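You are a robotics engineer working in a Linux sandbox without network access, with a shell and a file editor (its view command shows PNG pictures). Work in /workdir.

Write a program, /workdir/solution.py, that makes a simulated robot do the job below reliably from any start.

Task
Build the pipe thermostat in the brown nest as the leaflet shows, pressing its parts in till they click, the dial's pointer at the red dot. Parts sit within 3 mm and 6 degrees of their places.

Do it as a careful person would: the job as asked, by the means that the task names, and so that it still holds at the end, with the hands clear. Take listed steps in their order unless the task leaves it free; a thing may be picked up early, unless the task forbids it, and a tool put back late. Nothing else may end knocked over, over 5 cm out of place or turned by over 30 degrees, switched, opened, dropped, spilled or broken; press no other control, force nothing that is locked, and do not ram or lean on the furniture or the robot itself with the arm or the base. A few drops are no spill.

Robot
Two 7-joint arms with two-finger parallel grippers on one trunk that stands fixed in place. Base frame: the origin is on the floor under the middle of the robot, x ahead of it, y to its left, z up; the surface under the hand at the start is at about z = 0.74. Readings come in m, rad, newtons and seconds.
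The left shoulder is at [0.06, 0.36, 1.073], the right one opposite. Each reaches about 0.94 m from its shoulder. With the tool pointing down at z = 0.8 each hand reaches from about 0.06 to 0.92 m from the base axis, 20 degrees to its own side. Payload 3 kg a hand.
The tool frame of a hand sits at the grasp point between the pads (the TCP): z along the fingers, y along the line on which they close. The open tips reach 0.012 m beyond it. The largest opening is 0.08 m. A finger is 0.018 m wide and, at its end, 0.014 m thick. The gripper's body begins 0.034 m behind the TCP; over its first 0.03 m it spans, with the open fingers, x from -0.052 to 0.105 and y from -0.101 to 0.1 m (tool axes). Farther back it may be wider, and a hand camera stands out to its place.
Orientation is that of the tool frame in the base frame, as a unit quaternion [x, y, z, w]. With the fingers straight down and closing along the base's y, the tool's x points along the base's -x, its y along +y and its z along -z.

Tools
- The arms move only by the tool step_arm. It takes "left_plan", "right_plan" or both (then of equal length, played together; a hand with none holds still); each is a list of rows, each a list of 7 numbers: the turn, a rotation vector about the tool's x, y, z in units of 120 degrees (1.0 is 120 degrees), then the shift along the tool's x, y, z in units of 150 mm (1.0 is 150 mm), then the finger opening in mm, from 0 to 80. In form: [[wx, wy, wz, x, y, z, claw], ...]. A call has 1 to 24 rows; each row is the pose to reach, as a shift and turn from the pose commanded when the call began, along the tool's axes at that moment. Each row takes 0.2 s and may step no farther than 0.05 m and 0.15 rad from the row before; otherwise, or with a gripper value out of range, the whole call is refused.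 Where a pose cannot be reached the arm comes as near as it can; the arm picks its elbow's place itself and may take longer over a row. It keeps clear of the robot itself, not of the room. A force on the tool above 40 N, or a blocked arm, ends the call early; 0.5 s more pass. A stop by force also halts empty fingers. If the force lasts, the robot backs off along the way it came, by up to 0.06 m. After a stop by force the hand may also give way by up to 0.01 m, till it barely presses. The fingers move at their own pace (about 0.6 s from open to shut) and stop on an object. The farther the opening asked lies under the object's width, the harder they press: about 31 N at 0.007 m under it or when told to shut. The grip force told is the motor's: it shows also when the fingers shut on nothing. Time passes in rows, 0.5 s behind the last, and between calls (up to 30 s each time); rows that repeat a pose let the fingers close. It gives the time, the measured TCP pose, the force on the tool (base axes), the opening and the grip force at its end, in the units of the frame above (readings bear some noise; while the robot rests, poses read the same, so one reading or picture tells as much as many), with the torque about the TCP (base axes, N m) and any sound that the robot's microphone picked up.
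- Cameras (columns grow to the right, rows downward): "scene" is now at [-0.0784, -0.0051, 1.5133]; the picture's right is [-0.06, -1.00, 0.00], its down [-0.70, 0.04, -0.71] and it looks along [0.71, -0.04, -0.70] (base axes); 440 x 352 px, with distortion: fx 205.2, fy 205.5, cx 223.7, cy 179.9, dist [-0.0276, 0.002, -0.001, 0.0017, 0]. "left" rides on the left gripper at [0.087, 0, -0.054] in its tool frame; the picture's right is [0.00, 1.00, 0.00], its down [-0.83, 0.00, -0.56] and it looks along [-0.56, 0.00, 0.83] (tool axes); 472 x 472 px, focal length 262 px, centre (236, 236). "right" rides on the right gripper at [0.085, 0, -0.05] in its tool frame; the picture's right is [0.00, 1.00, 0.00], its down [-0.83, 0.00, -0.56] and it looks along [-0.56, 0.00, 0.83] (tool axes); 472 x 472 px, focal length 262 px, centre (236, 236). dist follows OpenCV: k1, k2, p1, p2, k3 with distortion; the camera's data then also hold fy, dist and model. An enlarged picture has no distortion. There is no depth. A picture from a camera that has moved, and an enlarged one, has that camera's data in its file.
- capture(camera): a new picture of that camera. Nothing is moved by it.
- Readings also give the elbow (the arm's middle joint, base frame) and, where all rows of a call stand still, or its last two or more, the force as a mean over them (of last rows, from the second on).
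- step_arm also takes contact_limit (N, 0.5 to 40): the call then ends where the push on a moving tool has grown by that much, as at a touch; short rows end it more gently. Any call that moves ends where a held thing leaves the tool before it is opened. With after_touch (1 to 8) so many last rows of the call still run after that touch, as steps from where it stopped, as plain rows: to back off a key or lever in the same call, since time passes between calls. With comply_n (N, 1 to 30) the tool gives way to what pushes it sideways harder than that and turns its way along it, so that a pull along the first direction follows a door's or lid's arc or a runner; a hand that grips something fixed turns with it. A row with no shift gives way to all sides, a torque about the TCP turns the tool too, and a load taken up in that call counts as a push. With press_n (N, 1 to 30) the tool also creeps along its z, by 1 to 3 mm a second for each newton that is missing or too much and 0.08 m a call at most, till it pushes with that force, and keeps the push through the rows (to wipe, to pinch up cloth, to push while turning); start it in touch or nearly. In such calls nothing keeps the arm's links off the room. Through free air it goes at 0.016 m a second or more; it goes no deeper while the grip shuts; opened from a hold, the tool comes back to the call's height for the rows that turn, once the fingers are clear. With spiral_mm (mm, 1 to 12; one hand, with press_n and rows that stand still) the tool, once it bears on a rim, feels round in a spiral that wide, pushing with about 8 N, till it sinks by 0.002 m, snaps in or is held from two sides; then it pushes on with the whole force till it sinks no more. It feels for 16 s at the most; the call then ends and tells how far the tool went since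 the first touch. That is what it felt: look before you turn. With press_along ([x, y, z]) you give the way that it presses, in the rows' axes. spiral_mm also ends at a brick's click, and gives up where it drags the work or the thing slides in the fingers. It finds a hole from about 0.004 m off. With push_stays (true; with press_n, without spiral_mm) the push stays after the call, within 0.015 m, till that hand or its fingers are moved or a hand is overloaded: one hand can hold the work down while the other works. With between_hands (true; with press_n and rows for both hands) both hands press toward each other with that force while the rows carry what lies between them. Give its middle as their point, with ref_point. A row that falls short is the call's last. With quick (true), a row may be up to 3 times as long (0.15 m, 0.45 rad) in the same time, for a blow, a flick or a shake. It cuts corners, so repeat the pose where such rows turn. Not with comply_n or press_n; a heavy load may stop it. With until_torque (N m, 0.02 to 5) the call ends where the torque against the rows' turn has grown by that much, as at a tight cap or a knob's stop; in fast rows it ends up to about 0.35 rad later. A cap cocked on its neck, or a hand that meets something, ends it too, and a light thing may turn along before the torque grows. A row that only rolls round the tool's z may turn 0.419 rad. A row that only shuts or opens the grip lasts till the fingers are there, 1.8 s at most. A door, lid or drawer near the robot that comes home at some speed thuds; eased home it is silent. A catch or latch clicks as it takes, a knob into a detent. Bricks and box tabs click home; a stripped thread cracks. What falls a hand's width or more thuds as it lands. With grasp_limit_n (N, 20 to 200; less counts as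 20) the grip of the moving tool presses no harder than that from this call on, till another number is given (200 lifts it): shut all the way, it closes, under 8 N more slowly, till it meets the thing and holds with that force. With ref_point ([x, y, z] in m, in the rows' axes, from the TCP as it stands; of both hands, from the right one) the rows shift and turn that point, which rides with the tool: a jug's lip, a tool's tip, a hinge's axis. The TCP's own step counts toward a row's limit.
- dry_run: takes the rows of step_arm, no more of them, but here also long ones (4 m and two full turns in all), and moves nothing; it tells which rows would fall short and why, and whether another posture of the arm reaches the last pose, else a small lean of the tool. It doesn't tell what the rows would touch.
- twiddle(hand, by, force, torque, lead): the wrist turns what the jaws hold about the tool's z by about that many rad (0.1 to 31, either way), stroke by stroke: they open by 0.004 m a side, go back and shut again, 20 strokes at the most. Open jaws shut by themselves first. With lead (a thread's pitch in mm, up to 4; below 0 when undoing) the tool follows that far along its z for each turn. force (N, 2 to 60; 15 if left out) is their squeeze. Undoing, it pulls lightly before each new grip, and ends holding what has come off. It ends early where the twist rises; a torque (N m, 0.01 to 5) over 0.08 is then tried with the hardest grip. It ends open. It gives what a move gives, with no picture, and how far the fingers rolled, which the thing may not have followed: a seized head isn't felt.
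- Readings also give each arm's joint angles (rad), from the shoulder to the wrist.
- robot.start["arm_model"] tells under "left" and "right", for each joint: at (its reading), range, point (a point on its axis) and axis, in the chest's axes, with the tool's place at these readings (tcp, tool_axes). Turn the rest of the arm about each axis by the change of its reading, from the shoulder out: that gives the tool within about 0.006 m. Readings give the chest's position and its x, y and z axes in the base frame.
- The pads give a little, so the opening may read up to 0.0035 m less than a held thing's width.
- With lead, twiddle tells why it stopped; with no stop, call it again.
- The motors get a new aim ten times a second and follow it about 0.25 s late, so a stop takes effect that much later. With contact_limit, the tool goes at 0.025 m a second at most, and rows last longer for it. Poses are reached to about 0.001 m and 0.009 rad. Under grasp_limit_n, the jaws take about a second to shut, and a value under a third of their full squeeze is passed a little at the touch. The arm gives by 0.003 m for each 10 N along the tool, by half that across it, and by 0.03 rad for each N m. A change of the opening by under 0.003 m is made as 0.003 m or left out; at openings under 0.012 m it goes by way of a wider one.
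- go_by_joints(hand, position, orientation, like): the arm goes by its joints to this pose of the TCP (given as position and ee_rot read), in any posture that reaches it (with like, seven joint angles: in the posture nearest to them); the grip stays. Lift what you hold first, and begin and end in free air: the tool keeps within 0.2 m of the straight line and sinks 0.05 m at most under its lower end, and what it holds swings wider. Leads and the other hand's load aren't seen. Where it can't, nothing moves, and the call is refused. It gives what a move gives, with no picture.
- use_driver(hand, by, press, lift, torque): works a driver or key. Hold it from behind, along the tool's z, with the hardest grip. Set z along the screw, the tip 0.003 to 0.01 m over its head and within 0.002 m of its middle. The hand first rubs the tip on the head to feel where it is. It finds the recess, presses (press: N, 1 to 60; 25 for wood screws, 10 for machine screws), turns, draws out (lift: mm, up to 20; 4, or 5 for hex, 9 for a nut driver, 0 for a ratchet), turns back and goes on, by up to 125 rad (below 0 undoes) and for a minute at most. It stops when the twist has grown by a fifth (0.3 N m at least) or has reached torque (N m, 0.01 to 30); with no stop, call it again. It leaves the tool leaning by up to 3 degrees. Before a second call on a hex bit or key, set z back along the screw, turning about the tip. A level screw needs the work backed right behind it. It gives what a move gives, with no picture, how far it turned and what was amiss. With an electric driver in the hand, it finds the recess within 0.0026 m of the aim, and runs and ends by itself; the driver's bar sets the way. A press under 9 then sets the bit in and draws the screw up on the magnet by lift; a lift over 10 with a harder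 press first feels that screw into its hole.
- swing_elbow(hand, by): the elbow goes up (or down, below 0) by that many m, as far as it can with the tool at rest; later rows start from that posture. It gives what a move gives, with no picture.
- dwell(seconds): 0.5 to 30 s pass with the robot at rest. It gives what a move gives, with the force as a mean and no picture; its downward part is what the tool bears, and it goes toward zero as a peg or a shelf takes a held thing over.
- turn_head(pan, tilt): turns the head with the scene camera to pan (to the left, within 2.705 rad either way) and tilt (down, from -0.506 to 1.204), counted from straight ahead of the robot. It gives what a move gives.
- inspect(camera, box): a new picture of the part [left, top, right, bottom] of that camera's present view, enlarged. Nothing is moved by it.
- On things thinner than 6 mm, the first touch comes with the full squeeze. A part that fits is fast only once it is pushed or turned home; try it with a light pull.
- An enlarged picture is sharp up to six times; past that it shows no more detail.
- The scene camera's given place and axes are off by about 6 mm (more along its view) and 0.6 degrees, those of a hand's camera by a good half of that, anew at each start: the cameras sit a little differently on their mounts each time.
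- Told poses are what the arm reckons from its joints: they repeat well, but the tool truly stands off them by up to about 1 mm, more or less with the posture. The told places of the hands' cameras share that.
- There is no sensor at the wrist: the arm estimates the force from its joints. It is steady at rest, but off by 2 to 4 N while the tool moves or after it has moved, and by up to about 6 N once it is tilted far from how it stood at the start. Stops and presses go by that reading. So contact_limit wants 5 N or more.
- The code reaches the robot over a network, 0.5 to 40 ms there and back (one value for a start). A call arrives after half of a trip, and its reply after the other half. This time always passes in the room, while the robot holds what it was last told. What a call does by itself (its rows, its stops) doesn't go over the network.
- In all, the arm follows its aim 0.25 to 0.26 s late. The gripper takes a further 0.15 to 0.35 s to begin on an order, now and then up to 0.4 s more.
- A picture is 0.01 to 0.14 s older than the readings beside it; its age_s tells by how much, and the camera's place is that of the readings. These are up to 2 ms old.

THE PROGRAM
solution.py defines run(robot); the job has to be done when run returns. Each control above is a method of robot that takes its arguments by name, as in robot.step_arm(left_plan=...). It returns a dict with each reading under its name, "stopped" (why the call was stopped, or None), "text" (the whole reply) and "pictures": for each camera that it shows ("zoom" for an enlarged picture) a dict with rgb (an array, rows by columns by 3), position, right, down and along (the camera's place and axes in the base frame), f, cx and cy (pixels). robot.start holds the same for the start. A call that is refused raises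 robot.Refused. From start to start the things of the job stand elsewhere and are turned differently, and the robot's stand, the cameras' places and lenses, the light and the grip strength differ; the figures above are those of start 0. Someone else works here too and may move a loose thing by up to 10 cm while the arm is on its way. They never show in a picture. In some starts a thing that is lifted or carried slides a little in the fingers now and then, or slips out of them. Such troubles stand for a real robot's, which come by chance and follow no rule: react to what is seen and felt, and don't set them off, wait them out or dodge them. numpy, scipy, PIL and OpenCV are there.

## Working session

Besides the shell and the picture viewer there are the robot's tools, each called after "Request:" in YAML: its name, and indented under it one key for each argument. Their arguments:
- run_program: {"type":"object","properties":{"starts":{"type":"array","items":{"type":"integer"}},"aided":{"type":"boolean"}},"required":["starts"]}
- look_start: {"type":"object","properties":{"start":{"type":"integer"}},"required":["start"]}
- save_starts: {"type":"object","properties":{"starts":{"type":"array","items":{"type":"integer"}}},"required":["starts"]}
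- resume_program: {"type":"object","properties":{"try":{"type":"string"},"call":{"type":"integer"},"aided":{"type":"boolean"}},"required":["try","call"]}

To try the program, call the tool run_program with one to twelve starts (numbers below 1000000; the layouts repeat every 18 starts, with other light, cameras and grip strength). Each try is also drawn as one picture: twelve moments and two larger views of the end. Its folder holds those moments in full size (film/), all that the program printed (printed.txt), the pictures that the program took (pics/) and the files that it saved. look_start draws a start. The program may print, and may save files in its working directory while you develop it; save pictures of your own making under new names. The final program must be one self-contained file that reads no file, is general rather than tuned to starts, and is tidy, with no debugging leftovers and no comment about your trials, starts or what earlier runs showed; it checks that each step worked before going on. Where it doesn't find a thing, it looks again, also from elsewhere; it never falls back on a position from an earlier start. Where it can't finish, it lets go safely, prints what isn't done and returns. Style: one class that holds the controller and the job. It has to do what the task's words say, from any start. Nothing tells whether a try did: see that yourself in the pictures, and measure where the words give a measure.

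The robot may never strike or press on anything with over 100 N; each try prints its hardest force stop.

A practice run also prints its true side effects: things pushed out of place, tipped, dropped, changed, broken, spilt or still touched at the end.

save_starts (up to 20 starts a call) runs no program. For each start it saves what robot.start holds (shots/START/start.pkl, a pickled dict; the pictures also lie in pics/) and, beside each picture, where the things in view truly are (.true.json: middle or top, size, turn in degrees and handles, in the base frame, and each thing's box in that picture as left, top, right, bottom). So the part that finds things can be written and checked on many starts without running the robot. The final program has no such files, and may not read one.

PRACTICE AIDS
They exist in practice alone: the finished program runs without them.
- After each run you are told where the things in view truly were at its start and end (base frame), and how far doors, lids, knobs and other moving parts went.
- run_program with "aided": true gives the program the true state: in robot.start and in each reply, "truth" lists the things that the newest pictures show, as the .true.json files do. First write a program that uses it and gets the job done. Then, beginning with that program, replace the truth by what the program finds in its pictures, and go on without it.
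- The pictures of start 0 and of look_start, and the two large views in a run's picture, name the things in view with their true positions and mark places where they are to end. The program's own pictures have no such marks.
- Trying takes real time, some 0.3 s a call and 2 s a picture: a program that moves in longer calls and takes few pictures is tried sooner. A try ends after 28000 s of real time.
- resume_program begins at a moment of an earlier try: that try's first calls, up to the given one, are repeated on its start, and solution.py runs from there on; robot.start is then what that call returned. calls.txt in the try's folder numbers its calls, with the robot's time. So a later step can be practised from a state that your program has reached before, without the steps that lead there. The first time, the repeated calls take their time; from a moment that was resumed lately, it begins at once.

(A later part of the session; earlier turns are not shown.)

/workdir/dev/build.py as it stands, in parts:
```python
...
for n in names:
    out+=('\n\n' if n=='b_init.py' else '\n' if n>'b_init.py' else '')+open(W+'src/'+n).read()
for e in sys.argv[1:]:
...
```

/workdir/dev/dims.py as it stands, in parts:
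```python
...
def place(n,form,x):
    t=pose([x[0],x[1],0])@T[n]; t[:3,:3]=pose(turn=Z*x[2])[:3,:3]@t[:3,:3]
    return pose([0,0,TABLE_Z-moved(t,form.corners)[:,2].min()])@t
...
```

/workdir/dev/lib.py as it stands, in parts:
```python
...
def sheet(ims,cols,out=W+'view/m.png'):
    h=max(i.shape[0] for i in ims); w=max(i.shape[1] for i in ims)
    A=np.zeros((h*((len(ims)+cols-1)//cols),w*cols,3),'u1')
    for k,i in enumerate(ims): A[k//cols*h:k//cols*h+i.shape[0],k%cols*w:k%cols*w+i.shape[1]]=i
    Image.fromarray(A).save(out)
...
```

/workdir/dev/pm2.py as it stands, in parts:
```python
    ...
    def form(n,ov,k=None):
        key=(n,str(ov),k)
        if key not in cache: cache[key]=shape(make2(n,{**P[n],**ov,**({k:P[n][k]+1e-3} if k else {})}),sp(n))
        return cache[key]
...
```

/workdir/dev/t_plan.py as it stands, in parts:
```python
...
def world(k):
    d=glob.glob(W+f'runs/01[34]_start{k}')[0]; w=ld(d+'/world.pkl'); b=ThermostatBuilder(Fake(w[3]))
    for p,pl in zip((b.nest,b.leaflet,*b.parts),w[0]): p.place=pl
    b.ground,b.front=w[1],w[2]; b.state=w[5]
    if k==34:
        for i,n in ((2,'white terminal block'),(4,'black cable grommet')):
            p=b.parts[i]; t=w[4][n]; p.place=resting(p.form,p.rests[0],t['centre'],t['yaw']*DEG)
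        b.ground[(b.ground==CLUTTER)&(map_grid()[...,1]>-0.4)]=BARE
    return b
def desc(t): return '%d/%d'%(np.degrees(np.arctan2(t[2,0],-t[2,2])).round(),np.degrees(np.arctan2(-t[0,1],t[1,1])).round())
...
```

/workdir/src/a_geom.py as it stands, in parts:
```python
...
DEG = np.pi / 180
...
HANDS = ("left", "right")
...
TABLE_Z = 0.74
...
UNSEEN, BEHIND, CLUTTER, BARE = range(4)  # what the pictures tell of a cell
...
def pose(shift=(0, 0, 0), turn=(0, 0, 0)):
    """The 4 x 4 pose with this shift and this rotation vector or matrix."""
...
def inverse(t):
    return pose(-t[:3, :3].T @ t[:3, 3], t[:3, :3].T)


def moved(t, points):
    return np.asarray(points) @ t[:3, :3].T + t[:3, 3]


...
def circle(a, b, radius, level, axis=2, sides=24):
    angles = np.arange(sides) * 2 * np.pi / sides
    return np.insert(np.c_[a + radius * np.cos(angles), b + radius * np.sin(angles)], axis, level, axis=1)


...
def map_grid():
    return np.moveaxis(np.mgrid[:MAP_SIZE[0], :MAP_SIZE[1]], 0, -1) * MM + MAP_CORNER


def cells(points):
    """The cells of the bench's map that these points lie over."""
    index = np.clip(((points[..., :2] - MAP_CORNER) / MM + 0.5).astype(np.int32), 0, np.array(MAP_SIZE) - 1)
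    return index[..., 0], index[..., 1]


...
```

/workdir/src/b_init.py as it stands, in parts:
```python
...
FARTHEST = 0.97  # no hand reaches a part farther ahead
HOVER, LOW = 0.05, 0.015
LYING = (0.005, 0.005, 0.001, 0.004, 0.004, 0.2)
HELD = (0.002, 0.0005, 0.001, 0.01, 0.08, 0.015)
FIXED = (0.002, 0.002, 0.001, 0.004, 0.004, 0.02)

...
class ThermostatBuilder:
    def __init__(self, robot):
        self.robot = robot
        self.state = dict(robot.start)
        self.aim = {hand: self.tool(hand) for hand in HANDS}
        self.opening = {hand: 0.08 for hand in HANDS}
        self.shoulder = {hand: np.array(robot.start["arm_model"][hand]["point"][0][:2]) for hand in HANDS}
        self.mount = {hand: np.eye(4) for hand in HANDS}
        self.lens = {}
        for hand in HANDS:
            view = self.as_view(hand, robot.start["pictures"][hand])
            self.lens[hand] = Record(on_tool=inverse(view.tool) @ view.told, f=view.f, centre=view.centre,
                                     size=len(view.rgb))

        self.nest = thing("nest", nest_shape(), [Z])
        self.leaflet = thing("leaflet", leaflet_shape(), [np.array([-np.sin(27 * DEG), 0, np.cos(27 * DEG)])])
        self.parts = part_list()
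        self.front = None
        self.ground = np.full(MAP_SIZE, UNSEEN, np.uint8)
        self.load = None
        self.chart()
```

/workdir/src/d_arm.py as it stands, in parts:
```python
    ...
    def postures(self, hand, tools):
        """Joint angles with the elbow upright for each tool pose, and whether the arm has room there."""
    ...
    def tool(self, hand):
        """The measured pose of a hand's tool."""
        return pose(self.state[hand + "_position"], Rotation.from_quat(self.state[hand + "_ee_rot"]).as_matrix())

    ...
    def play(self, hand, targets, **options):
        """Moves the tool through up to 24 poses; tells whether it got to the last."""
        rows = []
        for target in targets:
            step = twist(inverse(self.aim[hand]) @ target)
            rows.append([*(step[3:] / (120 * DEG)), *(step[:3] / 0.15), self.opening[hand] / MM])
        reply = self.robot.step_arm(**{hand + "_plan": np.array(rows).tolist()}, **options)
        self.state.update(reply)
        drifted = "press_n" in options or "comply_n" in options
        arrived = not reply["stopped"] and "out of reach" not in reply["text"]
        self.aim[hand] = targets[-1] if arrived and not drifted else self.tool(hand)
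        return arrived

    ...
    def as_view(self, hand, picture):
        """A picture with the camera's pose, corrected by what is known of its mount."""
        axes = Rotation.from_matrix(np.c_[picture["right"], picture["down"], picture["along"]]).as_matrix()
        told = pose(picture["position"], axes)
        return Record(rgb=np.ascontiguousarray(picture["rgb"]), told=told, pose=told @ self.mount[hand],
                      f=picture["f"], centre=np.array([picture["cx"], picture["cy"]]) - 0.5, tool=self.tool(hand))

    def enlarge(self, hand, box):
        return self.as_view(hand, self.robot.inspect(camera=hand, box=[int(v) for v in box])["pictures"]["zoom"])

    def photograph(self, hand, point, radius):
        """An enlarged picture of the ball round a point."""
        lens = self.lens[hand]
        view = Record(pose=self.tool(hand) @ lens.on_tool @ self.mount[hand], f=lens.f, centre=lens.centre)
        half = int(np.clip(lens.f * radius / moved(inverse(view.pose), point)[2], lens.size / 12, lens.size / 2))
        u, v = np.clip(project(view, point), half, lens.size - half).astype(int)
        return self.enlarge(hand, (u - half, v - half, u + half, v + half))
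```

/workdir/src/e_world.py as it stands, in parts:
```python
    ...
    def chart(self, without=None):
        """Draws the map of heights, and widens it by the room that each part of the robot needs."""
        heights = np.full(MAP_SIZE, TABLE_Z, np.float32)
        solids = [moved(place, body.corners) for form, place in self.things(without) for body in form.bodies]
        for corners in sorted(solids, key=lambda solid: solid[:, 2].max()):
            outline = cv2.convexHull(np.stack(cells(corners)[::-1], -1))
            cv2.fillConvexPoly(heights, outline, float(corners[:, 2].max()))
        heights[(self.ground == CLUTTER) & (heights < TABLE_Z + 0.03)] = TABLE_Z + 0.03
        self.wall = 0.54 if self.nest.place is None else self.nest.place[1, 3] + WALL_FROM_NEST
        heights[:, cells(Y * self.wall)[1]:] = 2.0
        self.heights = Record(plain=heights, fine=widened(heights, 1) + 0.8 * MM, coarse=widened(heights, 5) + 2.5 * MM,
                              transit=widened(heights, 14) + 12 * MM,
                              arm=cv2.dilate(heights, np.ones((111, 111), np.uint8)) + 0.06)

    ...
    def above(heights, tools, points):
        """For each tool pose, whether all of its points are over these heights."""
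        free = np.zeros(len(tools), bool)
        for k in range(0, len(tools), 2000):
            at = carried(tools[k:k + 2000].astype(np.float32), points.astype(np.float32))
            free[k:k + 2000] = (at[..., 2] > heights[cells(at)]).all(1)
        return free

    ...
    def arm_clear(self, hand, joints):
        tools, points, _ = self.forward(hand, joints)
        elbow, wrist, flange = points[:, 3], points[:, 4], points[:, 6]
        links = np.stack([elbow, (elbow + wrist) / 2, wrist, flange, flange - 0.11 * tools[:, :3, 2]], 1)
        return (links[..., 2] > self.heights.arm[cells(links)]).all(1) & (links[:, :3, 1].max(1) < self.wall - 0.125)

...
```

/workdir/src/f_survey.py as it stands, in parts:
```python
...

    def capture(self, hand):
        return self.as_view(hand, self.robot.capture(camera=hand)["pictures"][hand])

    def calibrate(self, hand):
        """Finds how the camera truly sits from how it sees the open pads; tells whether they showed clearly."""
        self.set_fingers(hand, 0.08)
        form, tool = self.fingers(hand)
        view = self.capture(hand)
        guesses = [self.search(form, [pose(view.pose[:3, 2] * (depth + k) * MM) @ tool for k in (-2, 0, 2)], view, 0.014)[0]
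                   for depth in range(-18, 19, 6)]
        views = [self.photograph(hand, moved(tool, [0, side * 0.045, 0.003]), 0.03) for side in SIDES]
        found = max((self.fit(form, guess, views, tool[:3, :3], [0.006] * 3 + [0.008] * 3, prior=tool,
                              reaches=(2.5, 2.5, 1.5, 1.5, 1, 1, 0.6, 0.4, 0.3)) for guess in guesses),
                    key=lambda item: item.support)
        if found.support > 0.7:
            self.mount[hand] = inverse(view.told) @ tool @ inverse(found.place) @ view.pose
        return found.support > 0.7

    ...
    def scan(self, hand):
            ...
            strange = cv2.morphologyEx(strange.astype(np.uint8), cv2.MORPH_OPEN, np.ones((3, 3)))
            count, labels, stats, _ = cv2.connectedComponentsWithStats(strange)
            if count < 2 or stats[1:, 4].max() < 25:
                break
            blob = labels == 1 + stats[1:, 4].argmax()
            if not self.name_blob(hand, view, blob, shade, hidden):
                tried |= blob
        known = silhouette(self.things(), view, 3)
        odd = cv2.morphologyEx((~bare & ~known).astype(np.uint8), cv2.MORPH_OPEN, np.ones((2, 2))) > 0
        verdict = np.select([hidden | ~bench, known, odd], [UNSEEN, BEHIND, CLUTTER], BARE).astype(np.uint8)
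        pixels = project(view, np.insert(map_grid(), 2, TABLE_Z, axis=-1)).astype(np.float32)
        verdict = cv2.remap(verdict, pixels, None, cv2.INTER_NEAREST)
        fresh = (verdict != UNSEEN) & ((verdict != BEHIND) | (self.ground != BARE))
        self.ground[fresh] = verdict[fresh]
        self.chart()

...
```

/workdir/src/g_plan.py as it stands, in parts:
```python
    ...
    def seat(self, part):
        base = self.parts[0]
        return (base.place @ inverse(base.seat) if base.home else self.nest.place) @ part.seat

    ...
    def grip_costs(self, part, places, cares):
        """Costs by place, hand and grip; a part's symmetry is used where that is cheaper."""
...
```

```bash
cd /workdir && cp -r src src_v1 && python - <<'EOF'
import re
def sub(f,a,b,n=1):
    t=open('src/'+f).read(); assert t.count(a)>=1,(f,a); open('src/'+f,'w').write(t.replace(a,b) if n==0 else t.replace(a,b,n))
sub('b_init.py','''        self.mount = {hand: np.eye(4) for hand in HANDS}
        self.lens = {}
        for hand in HANDS:
            view = self.as_view(hand, robot.start["pictures"][hand])
            self.lens[hand] = Record(on_tool=inverse(view.tool) @ view.told, f=view.f, centre=view.centre,
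                                     size=len(view.rgb))
''','''        self.lens = {}
        for hand in HANDS:
            picture = robot.start["pictures"][hand]
            axes = Rotation.from_matrix(np.c_[picture["right"], picture["down"], picture["along"]]).as_matrix()
            self.lens[hand] = Record(on_tool=inverse(self.tool(hand)) @ pose(picture["position"], axes), f=picture["f"],
                                     centre=np.array([picture["cx"], picture["cy"]]) - 0.5, size=len(picture["rgb"]))
''')
sub('b_init.py','''        self.load = None
''','''        self.clutter_height = 0.03
        self.load = None
        self.clicked = False
''')
sub('b_init.py','HOVER, LOW = 0.05, 0.015','HOVER, LOW = 0.05, 0.02')
sub('b_init.py','FIXED = (0.002, 0.002, 0.001, 0.004, 0.004, 0.02)','''SLID = (0.005, 0.0005, 0.005, 0.02, 0.25, 0.03)
FIXED = (0.002, 0.002, 0.001, 0.004, 0.004, 0.02)
NESTED = (0.0004, 0.0004, 0.0001, 0.001, 0.001, 0.004)
SEATED = (0.001, 0.001, 0.001, 0.02, 0.02, 0.1)''')
sub('d_arm.py','''        """A picture with the camera's pose, corrected by what is known of its mount."""
        axes = Rotation.from_matrix(np.c_[picture["right"], picture["down"], picture["along"]]).as_matrix()
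        told = pose(picture["position"], axes)
        return Record(rgb=np.ascontiguousarray(picture["rgb"]), told=told, pose=told @ self.mount[hand],
                      f=picture["f"], centre=np.array([picture["cx"], picture["cy"]]) - 0.5, tool=self.tool(hand))

    def enlarge(self, hand, box):
        return self.as_view(hand, self.robot.inspect(camera=hand, box=[int(v) for v in box])["pictures"]["zoom"])
''','''        """A picture with the pose that the camera has on the tool."""
        return Record(rgb=np.ascontiguousarray(picture["rgb"]), pose=self.tool(hand) @ self.lens[hand].on_tool,
                      f=picture["f"], centre=np.array([picture["cx"], picture["cy"]]) - 0.5)

    def capture(self, hand):
        return self.as_view(hand, self.robot.capture(camera=hand)["pictures"][hand])
''')
sub('d_arm.py','lens.on_tool @ self.mount[hand], f','lens.on_tool, f')
sub('d_arm.py','''        return self.enlarge(hand, (u - half, v - half, u + half, v + half))''','''        reply = self.robot.inspect(camera=hand, box=[int(k) for k in (u - half, v - half, u + half, v + half)])
        return self.as_view(hand, reply["pictures"]["zoom"])''')
t=open('src/d_arm.py').read()
t=re.sub(r'    def settle\(.*?(?=    def set_fingers)','',t,flags=re.S); open('src/d_arm.py','w').write(t)
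sub('d_arm.py','''        self.state.update(reply)
        drifted''','''        self.state.update(reply)
        self.clicked |= "snap" in str(reply.get("heard")) or "click" in str(reply.get("heard"))
        drifted''')
sub('f_survey.py','''    def capture(self, hand):
        return self.as_view(hand, self.robot.capture(camera=hand)["pictures"][hand])

''','')
sub('f_survey.py','self.mount[hand] = inverse(view.told) @ tool @ inverse(found.place) @ view.pose','self.lens[hand].on_tool = inverse(found.place) @ view.pose')
sub('e_world.py','''        heights[(self.ground == CLUTTER) & (heights < TABLE_Z + 0.03)] = TABLE_Z + 0.03
''','''        heights = np.maximum(heights, np.float32(TABLE_Z + self.clutter_height) * (self.ground == CLUTTER))
''')
EOF
grep -n "mount\|\.told\|view.tool\|settle" src/*.py; cd dev && cat t_plan.py | head -3 >/dev/null; (time python t_plan.py 20 21 22 23 24 25 26) > /tmp/p1.txt 2>&1 & (cd /workdir/dev && time python t_plan.py 27 28 29 30 31 32 33 34 35) > /tmp/p2.txt 2>&1; wait; cat /tmp/p1.txt /tmp/p2.txt
```

```text
src/h_job.py:25:        self.settle(hand, raised(target, 0.03))
src/h_job.py:69:        self.settle(load.hand, raised(target, 0.012))
src/h_job.py:98:            self.settle(hand, raised(target, height))
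20:
   base  [l w45 0/17 -> 0/90 seat c0.02 0s]
   switc NO PLAN
   termi [r w30 -35/-19 -> 55/180 [0.61 0.22] c2.35 3s] [l w18 0/-90 -> 0/180 seat c0.51 0s]
   pilot [l w12 -30/-95 -> 60/-165 [ 0.59 -0.08] c1.81 4s] [l w12 0/15 -> 0/90 seat c0.16 0s]
   gromm [r w20 -10/98 -> -10/90 seat c0.66 0s]
   cover [l w52 20/143 -> 20/-90 seat c0.64 0s]
   dial [r w31 10/169 -> 10/45 [ 0.59 -0.1 ] c1.32 2s] [l w31 0/30 -> 0/90 seat c0.12 0s]
21:
   base  [l w45 10/-138 -> 10/90 seat c0.20 0s]
   switc [l w40 55/73 -> -35/-120 [ 0.6  -0.07] c2.07 2s] [l w40 0/-120 -> 0/180 seat c0.39 0s]
   termi [l w22 10/-90 -> 10/60 [0.61 0.21] c3.39 3s] [l w30 -35/150 -> 55/-150 [ 0.59 -0.07] c2.25 3s] [r w18 0/-60 -> 0/0 seat c0.41 0s]
   pilot [r w37 -5/113 -> -5/60 [0.6  0.21] c3.02 4s] [l w12 -30/150 -> 60/-165 [ 0.59 -0.07] c1.83 4s] [r w12 0/-135 -> 0/90 seat c0.18 0s]
   gromm [r w20 10/136 -> 10/-90 seat c0.45 0s]
   cover [r w52 0/-157 -> 0/90 seat c0.17 0s]
   dial [r w31 -10/96 -> -10/45 seat c0.28 0s]
22:
   base  [r w45 0/159 -> 0/90 seat c0.17 0s]
   switc [l w40 -20/1 -> -20/150 [0.59 0.26] c3.51 2s] [l w40 -35/150 -> 55/30 [0.61 0.25] c2.13 2s] [l w40 0/30 -> 0/0 seat c0.47 0s]
   termi [l w30 -35/-43 -> 55/-30 [0.59 0.22] c2.60 3s] [r w18 0/-120 -> 0/0 seat c0.49 0s]
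   pilot [r w12 -30/-39 -> 60/165 [0.59 0.22] c1.89 4s] [r w12 0/-120 -> 0/90 seat c0.24 1s]
   gromm [r w20 -10/-58 -> -10/90 seat c0.44 0s]
   cover [r w52 0/168 -> 0/90 seat c0.17 0s]
   dial [r w31 -10/67 -> -10/75 seat c0.28 0s]
23:
   base  [l w45 0/-142 -> 0/90 seat c0.02 0s]
   switc [l w22 0/177 -> 0/-60 [ 0.62 -0.04] c2.99 2s] [l w40 55/-150 -> -35/-90 [ 0.6  -0.05] c1.99 2s] [l w40 0/-90 -> 0/180 seat c0.30 0s]
   termi [l w30 -10/-79 -> -10/-180 [0.62 0.2 ] c3.41 3s] [r w30 -35/0 -> 55/-60 [ 0.59 -0.19] c2.27 3s] [l w18 0/30 -> 0/0 seat c0.42 0s]
   pilot NO PLAN
   gromm NO PLAN
   cover [l w52 10/-171 -> 10/-90 seat c0.28 0s]
   dial [l w31 20/128 -> 20/165 seat c1.08 2s]
24:
   base  [l w45 0/-53 -> 0/90 seat c0.09 0s]
   switc [l w22 0/-60 -> 0/-180 [ 0.6  -0.07] c2.99 2s] [r w40 -35/90 -> 55/-30 [ 0.6  -0.09] c1.99 2s] [l w40 0/-30 -> 0/0 seat c0.30 0s]
   termi [l w22 0/-67 -> 0/-150 [ 0.58 -0.09] c3.45 3s] [r w30 -35/120 -> 55/-60 [ 0.59 -0.1 ] c2.27 3s] [l w18 0/30 -> 0/180 seat c0.42 0s]
   pilot [r w12 -30/79 -> 60/150 [ 0.59 -0.1 ] c1.81 4s] [l w12 0/-30 -> 0/90 seat c0.16 0s]
   gromm [r w20 -35/43 -> -35/180 [ 0.59 -0.09] c2.08 2s] [l w20 0/180 -> 0/-90 seat c0.35 0s]
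   cover [l w52 0/69 -> 0/90 seat c0.12 0s]
   dial [l w31 -10/-38 -> -10/0 seat c0.55 0s]
25:
   base  [l w45 -10/60 -> -10/-90 seat c0.19 0s]
   switc NO PLAN
   termi [l w30 -35/-124 -> 55/90 [0.62 0.15] c2.27 3s] [r w18 0/180 -> 0/180 seat c0.42 0s]
   pilot [r w12 -30/122 -> 60/-90 [ 0.59 -0.09] c1.91 4s] [r w12 0/-15 -> 0/90 seat c0.20 0s]
   gromm [r w20 -10/-29 -> -10/90 seat c0.50 0s]
   cover [r w52 0/-25 -> 0/90 seat c0.17 0s]
   dial [r w31 -10/109 -> -10/45 seat c0.28 0s]
26:
   base  [l w45 10/98 -> 10/90 seat c0.19 0s]
   switc [l w22 0/179 -> 0/-120 [0.65 0.15] c3.05 2s] [r w40 55/150 -> -35/120 [0.63 0.16] c2.05 2s] [l w40 0/-60 -> 0/0 seat c0.37 0s]
   termi [l w30 -20/-32 -> -20/-180 [0.63 0.2 ] c3.52 3s] [r w30 -35/0 -> 55/150 [0.63 0.16] c2.27 3s] [r w18 0/-120 -> 0/-180 seat c0.42 0s]
   pilot [r w37 0/155 -> 0/90 [0.61 0.16] c3.01 4s] [l w12 -30/180 -> 60/45 [0.63 0.16] c1.83 4s] [r w12 0/-135 -> 0/90 seat c0.18 1s]
   gromm [r w20 -10/-62 -> -10/90 seat c0.44 0s]
   cover [r w52 0/121 -> 0/90 seat c0.17 0s]
   dial [r w31 -10/155 -> -10/45 seat c0.22 0s]

real	2m12.971s
user	2m6.678s
sys	0m4.926s
27:
   base  [l w45 0/-23 -> 0/90 seat c0.05 0s]
   switc [l w40 -20/19 -> -20/-60 [ 0.61 -0.28] c3.36 2s] [r w40 55/120 -> -35/150 [ 0.6  -0.07] c1.99 2s] [l w40 0/-30 -> 0/0 seat c0.30 0s]
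   termi NO PLAN
   pilot [l w12 -30/-111 -> 60/-165 [ 0.59 -0.08] c1.81 4s] [l w12 0/15 -> 0/90 seat c0.16 0s]
   gromm [l w20 0/-35 -> 0/90 seat c0.56 0s]
   cover [l w52 10/-169 -> 10/-90 seat c0.27 0s]
   dial [l w31 10/126 -> 10/-60 seat c0.28 0s]
28:
   base  [l w45 0/97 -> 0/-90 seat c0.03 0s]
   switc [l w22 -10/44 -> -10/-150 [0.62 0.32] c3.01 2s] [l w40 -35/-60 -> 55/-150 [ 0.6  -0.06] c1.99 2s] [l w40 0/-150 -> 0/0 seat c0.30 0s]
   termi [l w22 0/58 -> 0/60 [ 0.58 -0.05] c3.49 3s] [r w30 -35/150 -> 55/180 [0.6  0.23] c2.37 3s] [l w18 10/-90 -> 10/180 seat c0.52 0s]
   pilot [r w37 5/170 -> 5/90 [ 0.57 -0.06] c3.02 4s] [l w12 -30/180 -> 60/-165 [ 0.59 -0.06] c1.83 4s] [l w12 0/15 -> 0/-90 seat c0.18 0s]
   gromm [r w20 0/-76 -> 0/90 seat c0.42 0s]
   cover [l w52 0/158 -> 0/-90 seat c0.13 0s]
   dial [r w31 -10/-43 -> -10/0 seat c0.53 0s]
29:
   base  [l w45 -10/37 -> -10/-90 seat c0.20 0s]
   switc [r w22 0/176 -> 0/60 [0.6  0.21] c3.07 2s] [l w40 -35/150 -> 55/-150 [ 0.6  -0.09] c2.07 2s] [l w40 0/30 -> 0/-180 seat c0.38 0s]
   termi [l w22 0/68 -> 0/120 [ 0.58 -0.11] c3.41 3s] [l w30 -35/-150 -> 55/-150 [ 0.59 -0.09] c2.29 3s] [r w18 0/-60 -> 0/0 seat c0.44 0s]
   pilot [r w37 5/57 -> 5/0 [ 0.59 -0.09] c3.04 4s] [r w12 -30/90 -> 60/150 [ 0.59 -0.09] c1.86 4s] [r w12 0/-75 -> 0/90 seat c0.21 1s]
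   gromm [r w20 -10/35 -> -10/90 seat c0.44 0s]
   cover [r w52 0/84 -> 0/90 seat c0.19 0s]
   dial [r w31 10/95 -> 10/-135 seat c0.28 0s]
30:
   base  [l w45 10/-95 -> 10/90 seat c0.18 0s]
   switc [l w40 0/-120 -> 0/150 [0.58 0.01] c3.55 2s] [r w40 -35/150 -> 55/150 [ 0.6 -0. ] c2.05 2s] [l w40 0/-30 -> 0/-180 seat c0.36 0s]
   termi [l w30 -35/9 -> 55/60 [0.6 0. ] c2.56 3s] [r w18 0/150 -> 0/-180 seat c0.40 0s]
   pilot [r w12 -20/-23 -> -20/-150 [ 0.61 -0.09] c3.14 4s] [l w12 -30/30 -> 60/45 [0.6 0. ] c1.83 4s] [r w12 0/-135 -> 0/90 seat c0.18 1s]
   gromm [r w20 -10/-58 -> -10/90 seat c0.60 0s]
   cover [r w52 0/-11 -> 0/90 seat c0.17 0s]
   dial [r w31 -10/-69 -> -10/75 seat c0.28 0s]
31:
   base  [l w45 10/-41 -> 10/90 seat c0.19 0s]
   switc [r w22 -10/-8 -> -10/-180 [ 0.6  -0.09] c3.09 2s] [r w40 55/-90 -> -35/-150 [ 0.6  -0.11] c2.05 2s] [l w40 0/-150 -> 0/180 seat c0.36 0s]
   termi [l w30 0/-13 -> 0/30 [ 0.58 -0.11] c3.43 2s] [l w30 -35/-150 -> 55/-150 [ 0.59 -0.11] c2.31 2s] [r w18 0/-60 -> 0/180 seat c0.46 0s]
   pilot [r w12 20/-165 -> 20/-180 [0.64 0.2 ] c3.18 3s] [r w12 -30/0 -> 60/120 [ 0.59 -0.11] c1.86 3s] [r w12 0/-75 -> 0/90 seat c0.21 1s]
   gromm NO PLAN
   cover [r w52 0/-104 -> 0/90 seat c0.16 0s]
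   dial [r w31 10/50 -> 10/-135 seat c0.28 0s]
32:
   base  [l w45 0/83 -> 0/-90 seat c0.13 0s]
   switc [l w22 0/-90 -> 0/-60 [ 0.62 -0.06] c2.99 2s] [l w40 55/-150 -> -35/-120 [ 0.6  -0.07] c1.99 2s] [l w40 0/60 -> 0/0 seat c0.30 0s]
   termi [r w22 0/76 -> 0/180 [ 0.59 -0.05] c3.49 3s] [r w30 -35/90 -> 55/180 [0.62 0.26] c2.37 3s] [l w18 10/-90 -> 10/180 seat c0.52 0s]
   pilot NO PLAN
   gromm [r w20 10/4 -> 10/-90 seat c0.46 0s]
   cover [l w52 10/-156 -> 10/90 seat c0.25 0s]
   dial [r w31 -10/23 -> -10/45 seat c0.48 0s]
33:
   base  [l w45 0/16 -> 0/90 seat c0.02 0s]
   switc [l w22 10/83 -> 10/30 [0.62 0.22] c3.01 2s] [l w40 55/-60 -> -35/-90 [0.63 0.11] c1.99 2s] [l w40 0/-90 -> 0/180 seat c0.30 0s]
   termi NO PLAN
   pilot [r w37 15/-174 -> 0/150 [0.63 0.1 ] c3.14 4s] [l w12 -30/-120 -> 60/45 [0.61 0.28] c1.91 4s] [l w12 -10/-120 -> -10/-90 seat c0.25 0s]
   gromm [r w20 10/-37 -> 10/-90 seat c0.61 0s]
   cover [l w52 0/-55 -> 0/90 seat c0.12 0s]
   dial [r w31 10/180 -> 10/-15 [ 0.59 -0.14] c1.32 2s] [l w31 0/-15 -> 0/45 seat c0.12 0s]
34:
   base  [l w45 0/-113 -> 0/180 [0.69 0.47] c2.44 0s] [l w45 -30/180 -> -30/-90 seat c1.31 0s]
   switc [l w22 0/52 -> 0/0 [0.65 0.1 ] c3.17 2s] [r w40 -35/90 -> 55/150 [0.65 0.08] c2.17 2s] [l w40 10/-30 -> 10/180 seat c0.48 0s]
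   termi [l w30 -35/-99 -> 55/60 [0.64 0.09] c2.78 3s] [l w18 20/-30 -> 20/180 seat c0.93 0s]
   pilot [l w12 -30/58 -> 60/45 [0.64 0.09] c2.36 4s] [l w12 10/45 -> 10/150 seat c0.71 1s]
   gromm [l w20 0/40 -> 0/-90 [0.65 0.  ] c3.05 2s] [r w20 -35/90 -> -35/90 seat c1.93 2s]
   cover [r w52 0/-173 -> 0/-60 [ 0.68 -0.28] c4.40 1s] [r w52 45/120 -> 45/-150 [0.68 0.28] c3.34 1s] [l w52 -30/-150 -> -30/-90 seat c1.33 1s]
   dial [r w31 -30/43 -> -30/60 seat c1.23 2s]
35:
   base  [l w45 10/17 -> 10/90 seat c0.37 0s]
   switc [r w40 55/172 -> -35/150 [ 0.6  -0.07] c1.99 2s] [l w40 0/-30 -> 0/0 seat c0.36 0s]
   termi [l w22 0/47 -> 0/60 [ 0.58 -0.06] c3.49 3s] [r w30 -35/150 -> 55/-120 [ 0.59 -0.35] c2.37 3s] [r w18 -10/150 -> -10/0 seat c0.52 0s]
   pilot [r w12 20/-169 -> 20/0 [ 0.57 -0.07] c3.31 4s] [l w12 -30/180 -> 60/-165 [ 0.59 -0.07] c1.90 4s] [r w12 0/135 -> 0/90 seat c0.18 0s]
   gromm [r w20 -10/-4 -> -10/90 seat c0.46 0s]
   cover [r w52 0/-16 -> 0/90 seat c0.17 0s]
   dial [r w31 -10/18 -> -10/45 seat c0.22 0s]

real	3m5.129s
user	2m56.489s
sys	0m6.994s
```

```bash
cd /workdir/dev && cat > t_block.py <<'EOF'
from t_plan import *
cases=[(19,3),(20,1),(23,3),(23,4),(25,1),(27,2),(31,4),(32,3),(33,2)]
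ims=[]
for k,i in cases:
    b=world(k); p=b.parts[i]
    def nsrc():
        b.chart(without=p); return int(np.isfinite(b.grip_costs(p,[p.place],[0.3])).sum())
    m=moved(p.place,p.form.middle)
    line=f'{k} {p.name} at {m.round(3)} up {p.place[2,:3].round(0)} nest {b.nest.place[:2,3].round(3)} start:{nsrc()}'
    b.chart(); H=b.heights.plain; c=cells(m); im=np.clip((H-TABLE_Z)/0.06*200+30,0,255).astype('u1'); im=np.dstack([im]*3); im[b.ground==CLUTTER]=(255,0,0)
    cv2.circle(im,(int(c[1]),int(c[0])),28,(0,255,0),1); im=im[c[0]-200:c[0]+200,c[1]-200:c[1]+200][::-1,::-1].copy(); cv2.putText(im,f'{k} {p.name}',(4,14),0,0.5,(255,255,0),1); ims.append(im)
    for q in b.parts[:i]: q.place=b.seat(q); q.home=True
    line+=f' filled:{nsrc()}'
    for q in (b.leaflet,b.nest,*b.parts[i+1:]):
        if q is b.nest: continue
        pl=q.place; q.place=None; n=nsrc(); q.place=pl
        if n: line+=f' -{q.name}:{n}'
    b.clutter_height=0; line+=f' noclutter:{nsrc()}'
    print(line,flush=True)
sheet(ims,3)
EOF
python t_block.py
```

```text
19 pilot light at [0.865 0.048 0.746] up [ 1. -0.  0.] nest [0.769 0.085] start:24 filled:0 noclutter:0
20 switch at [0.879 0.352 0.753] up [ 0.  1. -0.] nest [0.769 0.084] start:0 filled:0 noclutter:0
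23 pilot light at [ 0.83  -0.082  0.747] up [1. 0. 0.] nest [0.771 0.085] start:0 filled:0 noclutter:296
23 grommet at [ 0.792 -0.028  0.75 ] up [0. 0. 1.] nest [0.771 0.085] start:0 filled:0 noclutter:0
25 switch at [0.848 0.05  0.753] up [-0.  1.  0.] nest [ 0.769 -0.015] start:0 filled:0 noclutter:0
27 terminal block at [0.878 0.128 0.748] up [1. 0. 0.] nest [0.769 0.185] start:10 filled:0 noclutter:0
31 grommet at [ 0.668 -0.014  0.749] up [ 0. -0.  1.] nest [ 0.769 -0.016] start:0 filled:0 noclutter:53
32 pilot light at [0.732 0.189 0.747] up [ 1.  0. -0.] nest [0.772 0.04 ] start:0 filled:0 noclutter:1378
33 terminal block at [0.71  0.265 0.75 ] up [ 1. -0.  0.] nest [0.771 0.088] start:0 filled:0 noclutter:364
```

View /workdir/view/m.png

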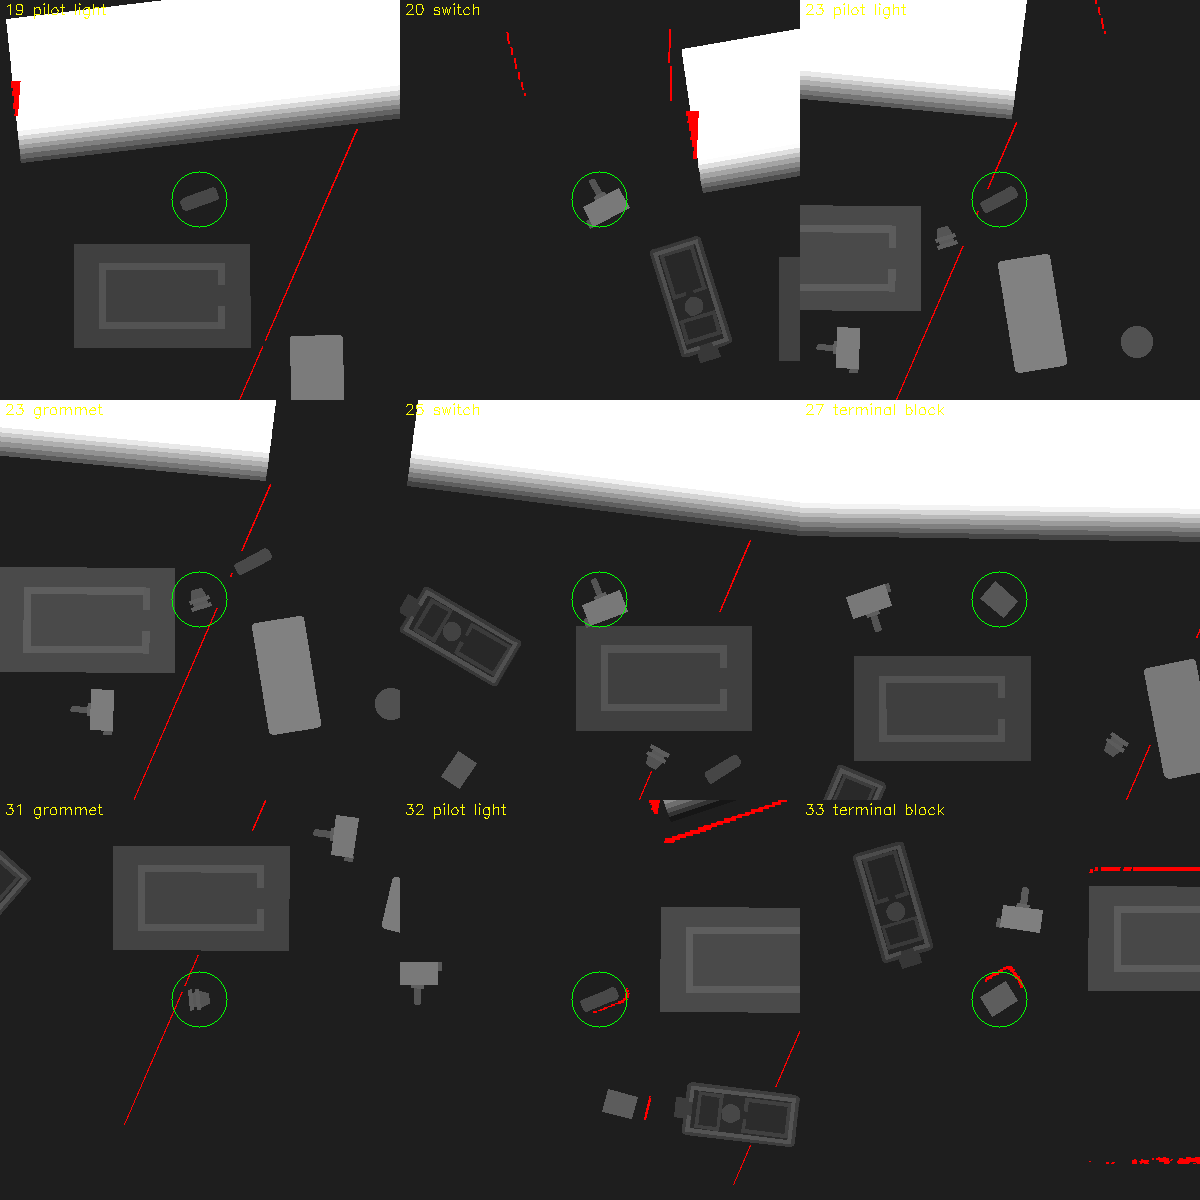

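```bash
cd /workdir && python - <<'EOF'
t=open('src/f_survey.py').read()
a='odd = cv2.morphologyEx((~bare & ~known).astype(np.uint8), cv2.MORPH_OPEN, np.ones((2, 2))) > 0'
assert a in t
t=t.replace(a,'odd = cv2.morphologyEx((~bare & ~known & ~hidden).astype(np.uint8), cv2.MORPH_OPEN, np.ones((2, 2))) > 0')
open('src/f_survey.py','w').write(t)
t=open('dev/t_plan.py').read()
t=t.replace("    if k==34:","    thin=(b.ground==CLUTTER)&(map_grid()[...,1]>-0.42); b.ground[thin]=BARE\n    if k==34:")
open('dev/t_plan.py','w').write(t)
EOF
cd dev && cat > t_block2.py <<'EOF'
from t_plan import *
cases=[(19,3),(20,1),(23,4),(25,1),(27,2)]
for k,i in cases:
  for filled in (0,1):
    b=world(k); p=b.parts[i]
    if filled:
        for q in b.parts[:i]: q.place=b.seat(q); q.home=True
    b.chart(without=p); print(k,p.name,'filled' if filled else 'start')
    for g in p.grips:
        tools=(p.place@p.alike[:,None]@g.poses).reshape(-1,4,4)
        tilt=np.arctan2(tools[:,2,0],-tools[:,2,2]); tools=tools[(np.abs(tools[:,2,1])<0.1)&(tilt>-40*DEG)&(tilt<62*DEG)]
        if not len(tools): continue
        fine=b.above(b.heights.fine,tools,g.points.fine); coarse=b.above(b.heights.coarse,tools,g.points.coarse)
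        rs=[];ar=[]
        for h in HANDS:
            j,r=b.postures(h,tools); rs.append(r); ar.append(r&b.arm_clear(h,j))
        r=np.any(rs,0); a=np.any(ar,0)
        S=lambda m: sorted(set(desc(t) for t in tools[m]))[:12]
        print('  w%.0f n%d fine %d coarse %d reach %d arm %d all %d'%(g.width*1000,len(tools),fine.sum(),coarse.sum(),r.sum(),a.sum(),(fine&coarse&a).sum()))
        if not filled or 1: print('     clear',S(fine&coarse),'\n     reach',S(r),'\n     arm',S(a))
EOF
python t_block2.py
```

```text
19 pilot light start
  w12 n288 fine 184 coarse 0 reach 26 arm 6 all 0
     clear [] 
     reach ['45/110', '55/110', '60/110'] 
     arm ['45/110']
  w37 n2192 fine 1156 coarse 776 reach 392 arm 256 all 24
     clear ['-10/20', '-15/20', '-20/20', '-25/20', '-5/20', '0/20', '10/-160', '10/20', '15/-160', '15/20', '20/-160', '25/-160'] 
     reach ['-35/20', '-40/20', '35/-160', '40/-160', '45/-160', '50/-160', '55/-160', '60/-160'] 
     arm ['-35/20', '-40/20', '35/-160', '40/-160', '45/-160', '50/-160']
19 pilot light filled
  w12 n288 fine 184 coarse 0 reach 26 arm 0 all 0
     clear [] 
     reach ['45/110', '55/110', '60/110'] 
     arm []
  w37 n2192 fine 1156 coarse 604 reach 392 arm 24 all 0
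     clear ['-10/20', '-15/20', '-20/20', '-5/20', '0/20', '10/-160', '10/20', '15/-160', '15/20', '20/-160', '25/-160', '5/20'] 
     reach ['-35/20', '-40/20', '35/-160', '40/-160', '45/-160', '50/-160', '55/-160', '60/-160'] 
     arm ['-35/20', '35/-160']
20 switch start
  w40 n29 fine 29 coarse 8 reach 0 arm 0 all 0
     clear ['-35/-152', '35/28', '45/28', '55/28'] 
     reach [] 
     arm []
  w22 n53 fine 53 coarse 16 reach 0 arm 0 all 0
     clear ['-10/-62', '0/-62', '10/-62', '20/-62'] 
     reach [] 
     arm []
20 switch filled
  w40 n29 fine 29 coarse 8 reach 0 arm 0 all 0
     clear ['-35/-152', '35/28', '45/28', '55/28'] 
     reach [] 
     arm []
  w22 n53 fine 53 coarse 16 reach 0 arm 0 all 0
     clear ['-10/-62', '0/-62', '10/-62', '20/-62'] 
     reach [] 
     arm []
23 grommet start
  w20 n144 fine 0 coarse 98 reach 66 arm 49 all 0
     clear [] 
     reach ['-10/17', '-20/17', '-30/17', '-35/17', '10/-163', '20/-163', '30/-163', '35/-163', '45/-163', '55/-163', '60/-163'] 
     arm ['-10/17', '-20/17', '-30/17', '-35/17', '10/-163', '20/-163', '30/-163', '35/-163', '45/-163']
  w19 n96 fine 46 coarse 51 reach 32 arm 24 all 6
     clear ['-10/-73', '-10/107', '-20/-73', '-20/107', '-30/107', '0/-73', '0/107', '10/-73', '10/107', '20/-73', '20/107', '30/-73'] 
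     reach ['-20/-73', '-30/-73', '-35/-73', '30/107', '35/107', '45/107', '55/107', '60/107'] 
     arm ['-20/-73', '-30/-73', '-35/-73', '30/107', '35/107', '45/107']
23 grommet filled
  w20 n144 fine 0 coarse 45 reach 66 arm 49 all 0
     clear [] 
     reach ['-10/17', '-20/17', '-30/17', '-35/17', '10/-163', '20/-163', '30/-163', '35/-163', '45/-163', '55/-163', '60/-163'] 
     arm ['-10/17', '-20/17', '-30/17', '-35/17', '10/-163', '20/-163', '30/-163', '35/-163', '45/-163']
  w19 n96 fine 46 coarse 34 reach 32 arm 4 all 0
     clear ['-10/107', '-20/107', '-30/107', '0/-73', '0/107', '10/-73', '10/107', '20/-73', '20/107', '30/-73'] 
     reach ['-20/-73', '-30/-73', '-35/-73', '30/107', '35/107', '45/107', '55/107', '60/107'] 
     arm ['-20/-73']
25 switch start
  w40 n29 fine 29 coarse 11 reach 0 arm 0 all 0
     clear ['-10/-159', '0/-159', '0/21', '10/21', '20/21', '30/21', '35/21'] 
     reach [] 
     arm []
  w22 n53 fine 0 coarse 20 reach 0 arm 0 all 0
     clear [] 
     reach [] 
     arm []
25 switch filled
  w40 n29 fine 29 coarse 11 reach 0 arm 0 all 0
     clear ['-10/-159', '0/-159', '0/21', '10/21', '20/21', '30/21', '35/21'] 
     reach [] 
     arm []
  w22 n53 fine 0 coarse 20 reach 0 arm 0 all 0
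     clear [] 
     reach [] 
     arm []
27 terminal block start
  w30 n288 fine 220 coarse 72 reach 54 arm 48 all 10
     clear ['-10/-41', '-20/-41', '10/139', '20/139', '30/139', '35/139'] 
     reach ['-20/-41', '-30/-41', '-35/-41', '45/139', '55/139'] 
     arm ['-20/-41', '-30/-41', '-35/-41', '45/139']
  w22 n288 fine 220 coarse 62 reach 0 arm 0 all 0
     clear ['-20/49', '-30/49', '-35/49', '20/-131', '30/-131', '35/-131', '45/-131'] 
     reach [] 
     arm []
27 terminal block filled
  w30 n288 fine 220 coarse 60 reach 54 arm 32 all 0
     clear ['-10/-41', '10/139', '20/139', '30/139', '35/139'] 
     reach ['-20/-41', '-30/-41', '-35/-41', '45/139', '55/139'] 
     arm ['-20/-41', '-30/-41', '-35/-41']
  w22 n288 fine 220 coarse 48 reach 0 arm 0 all 0
     clear ['-20/49', '-30/49', '-35/49', '20/-131', '30/-131', '35/-131'] 
     reach [] 
     arm []
```

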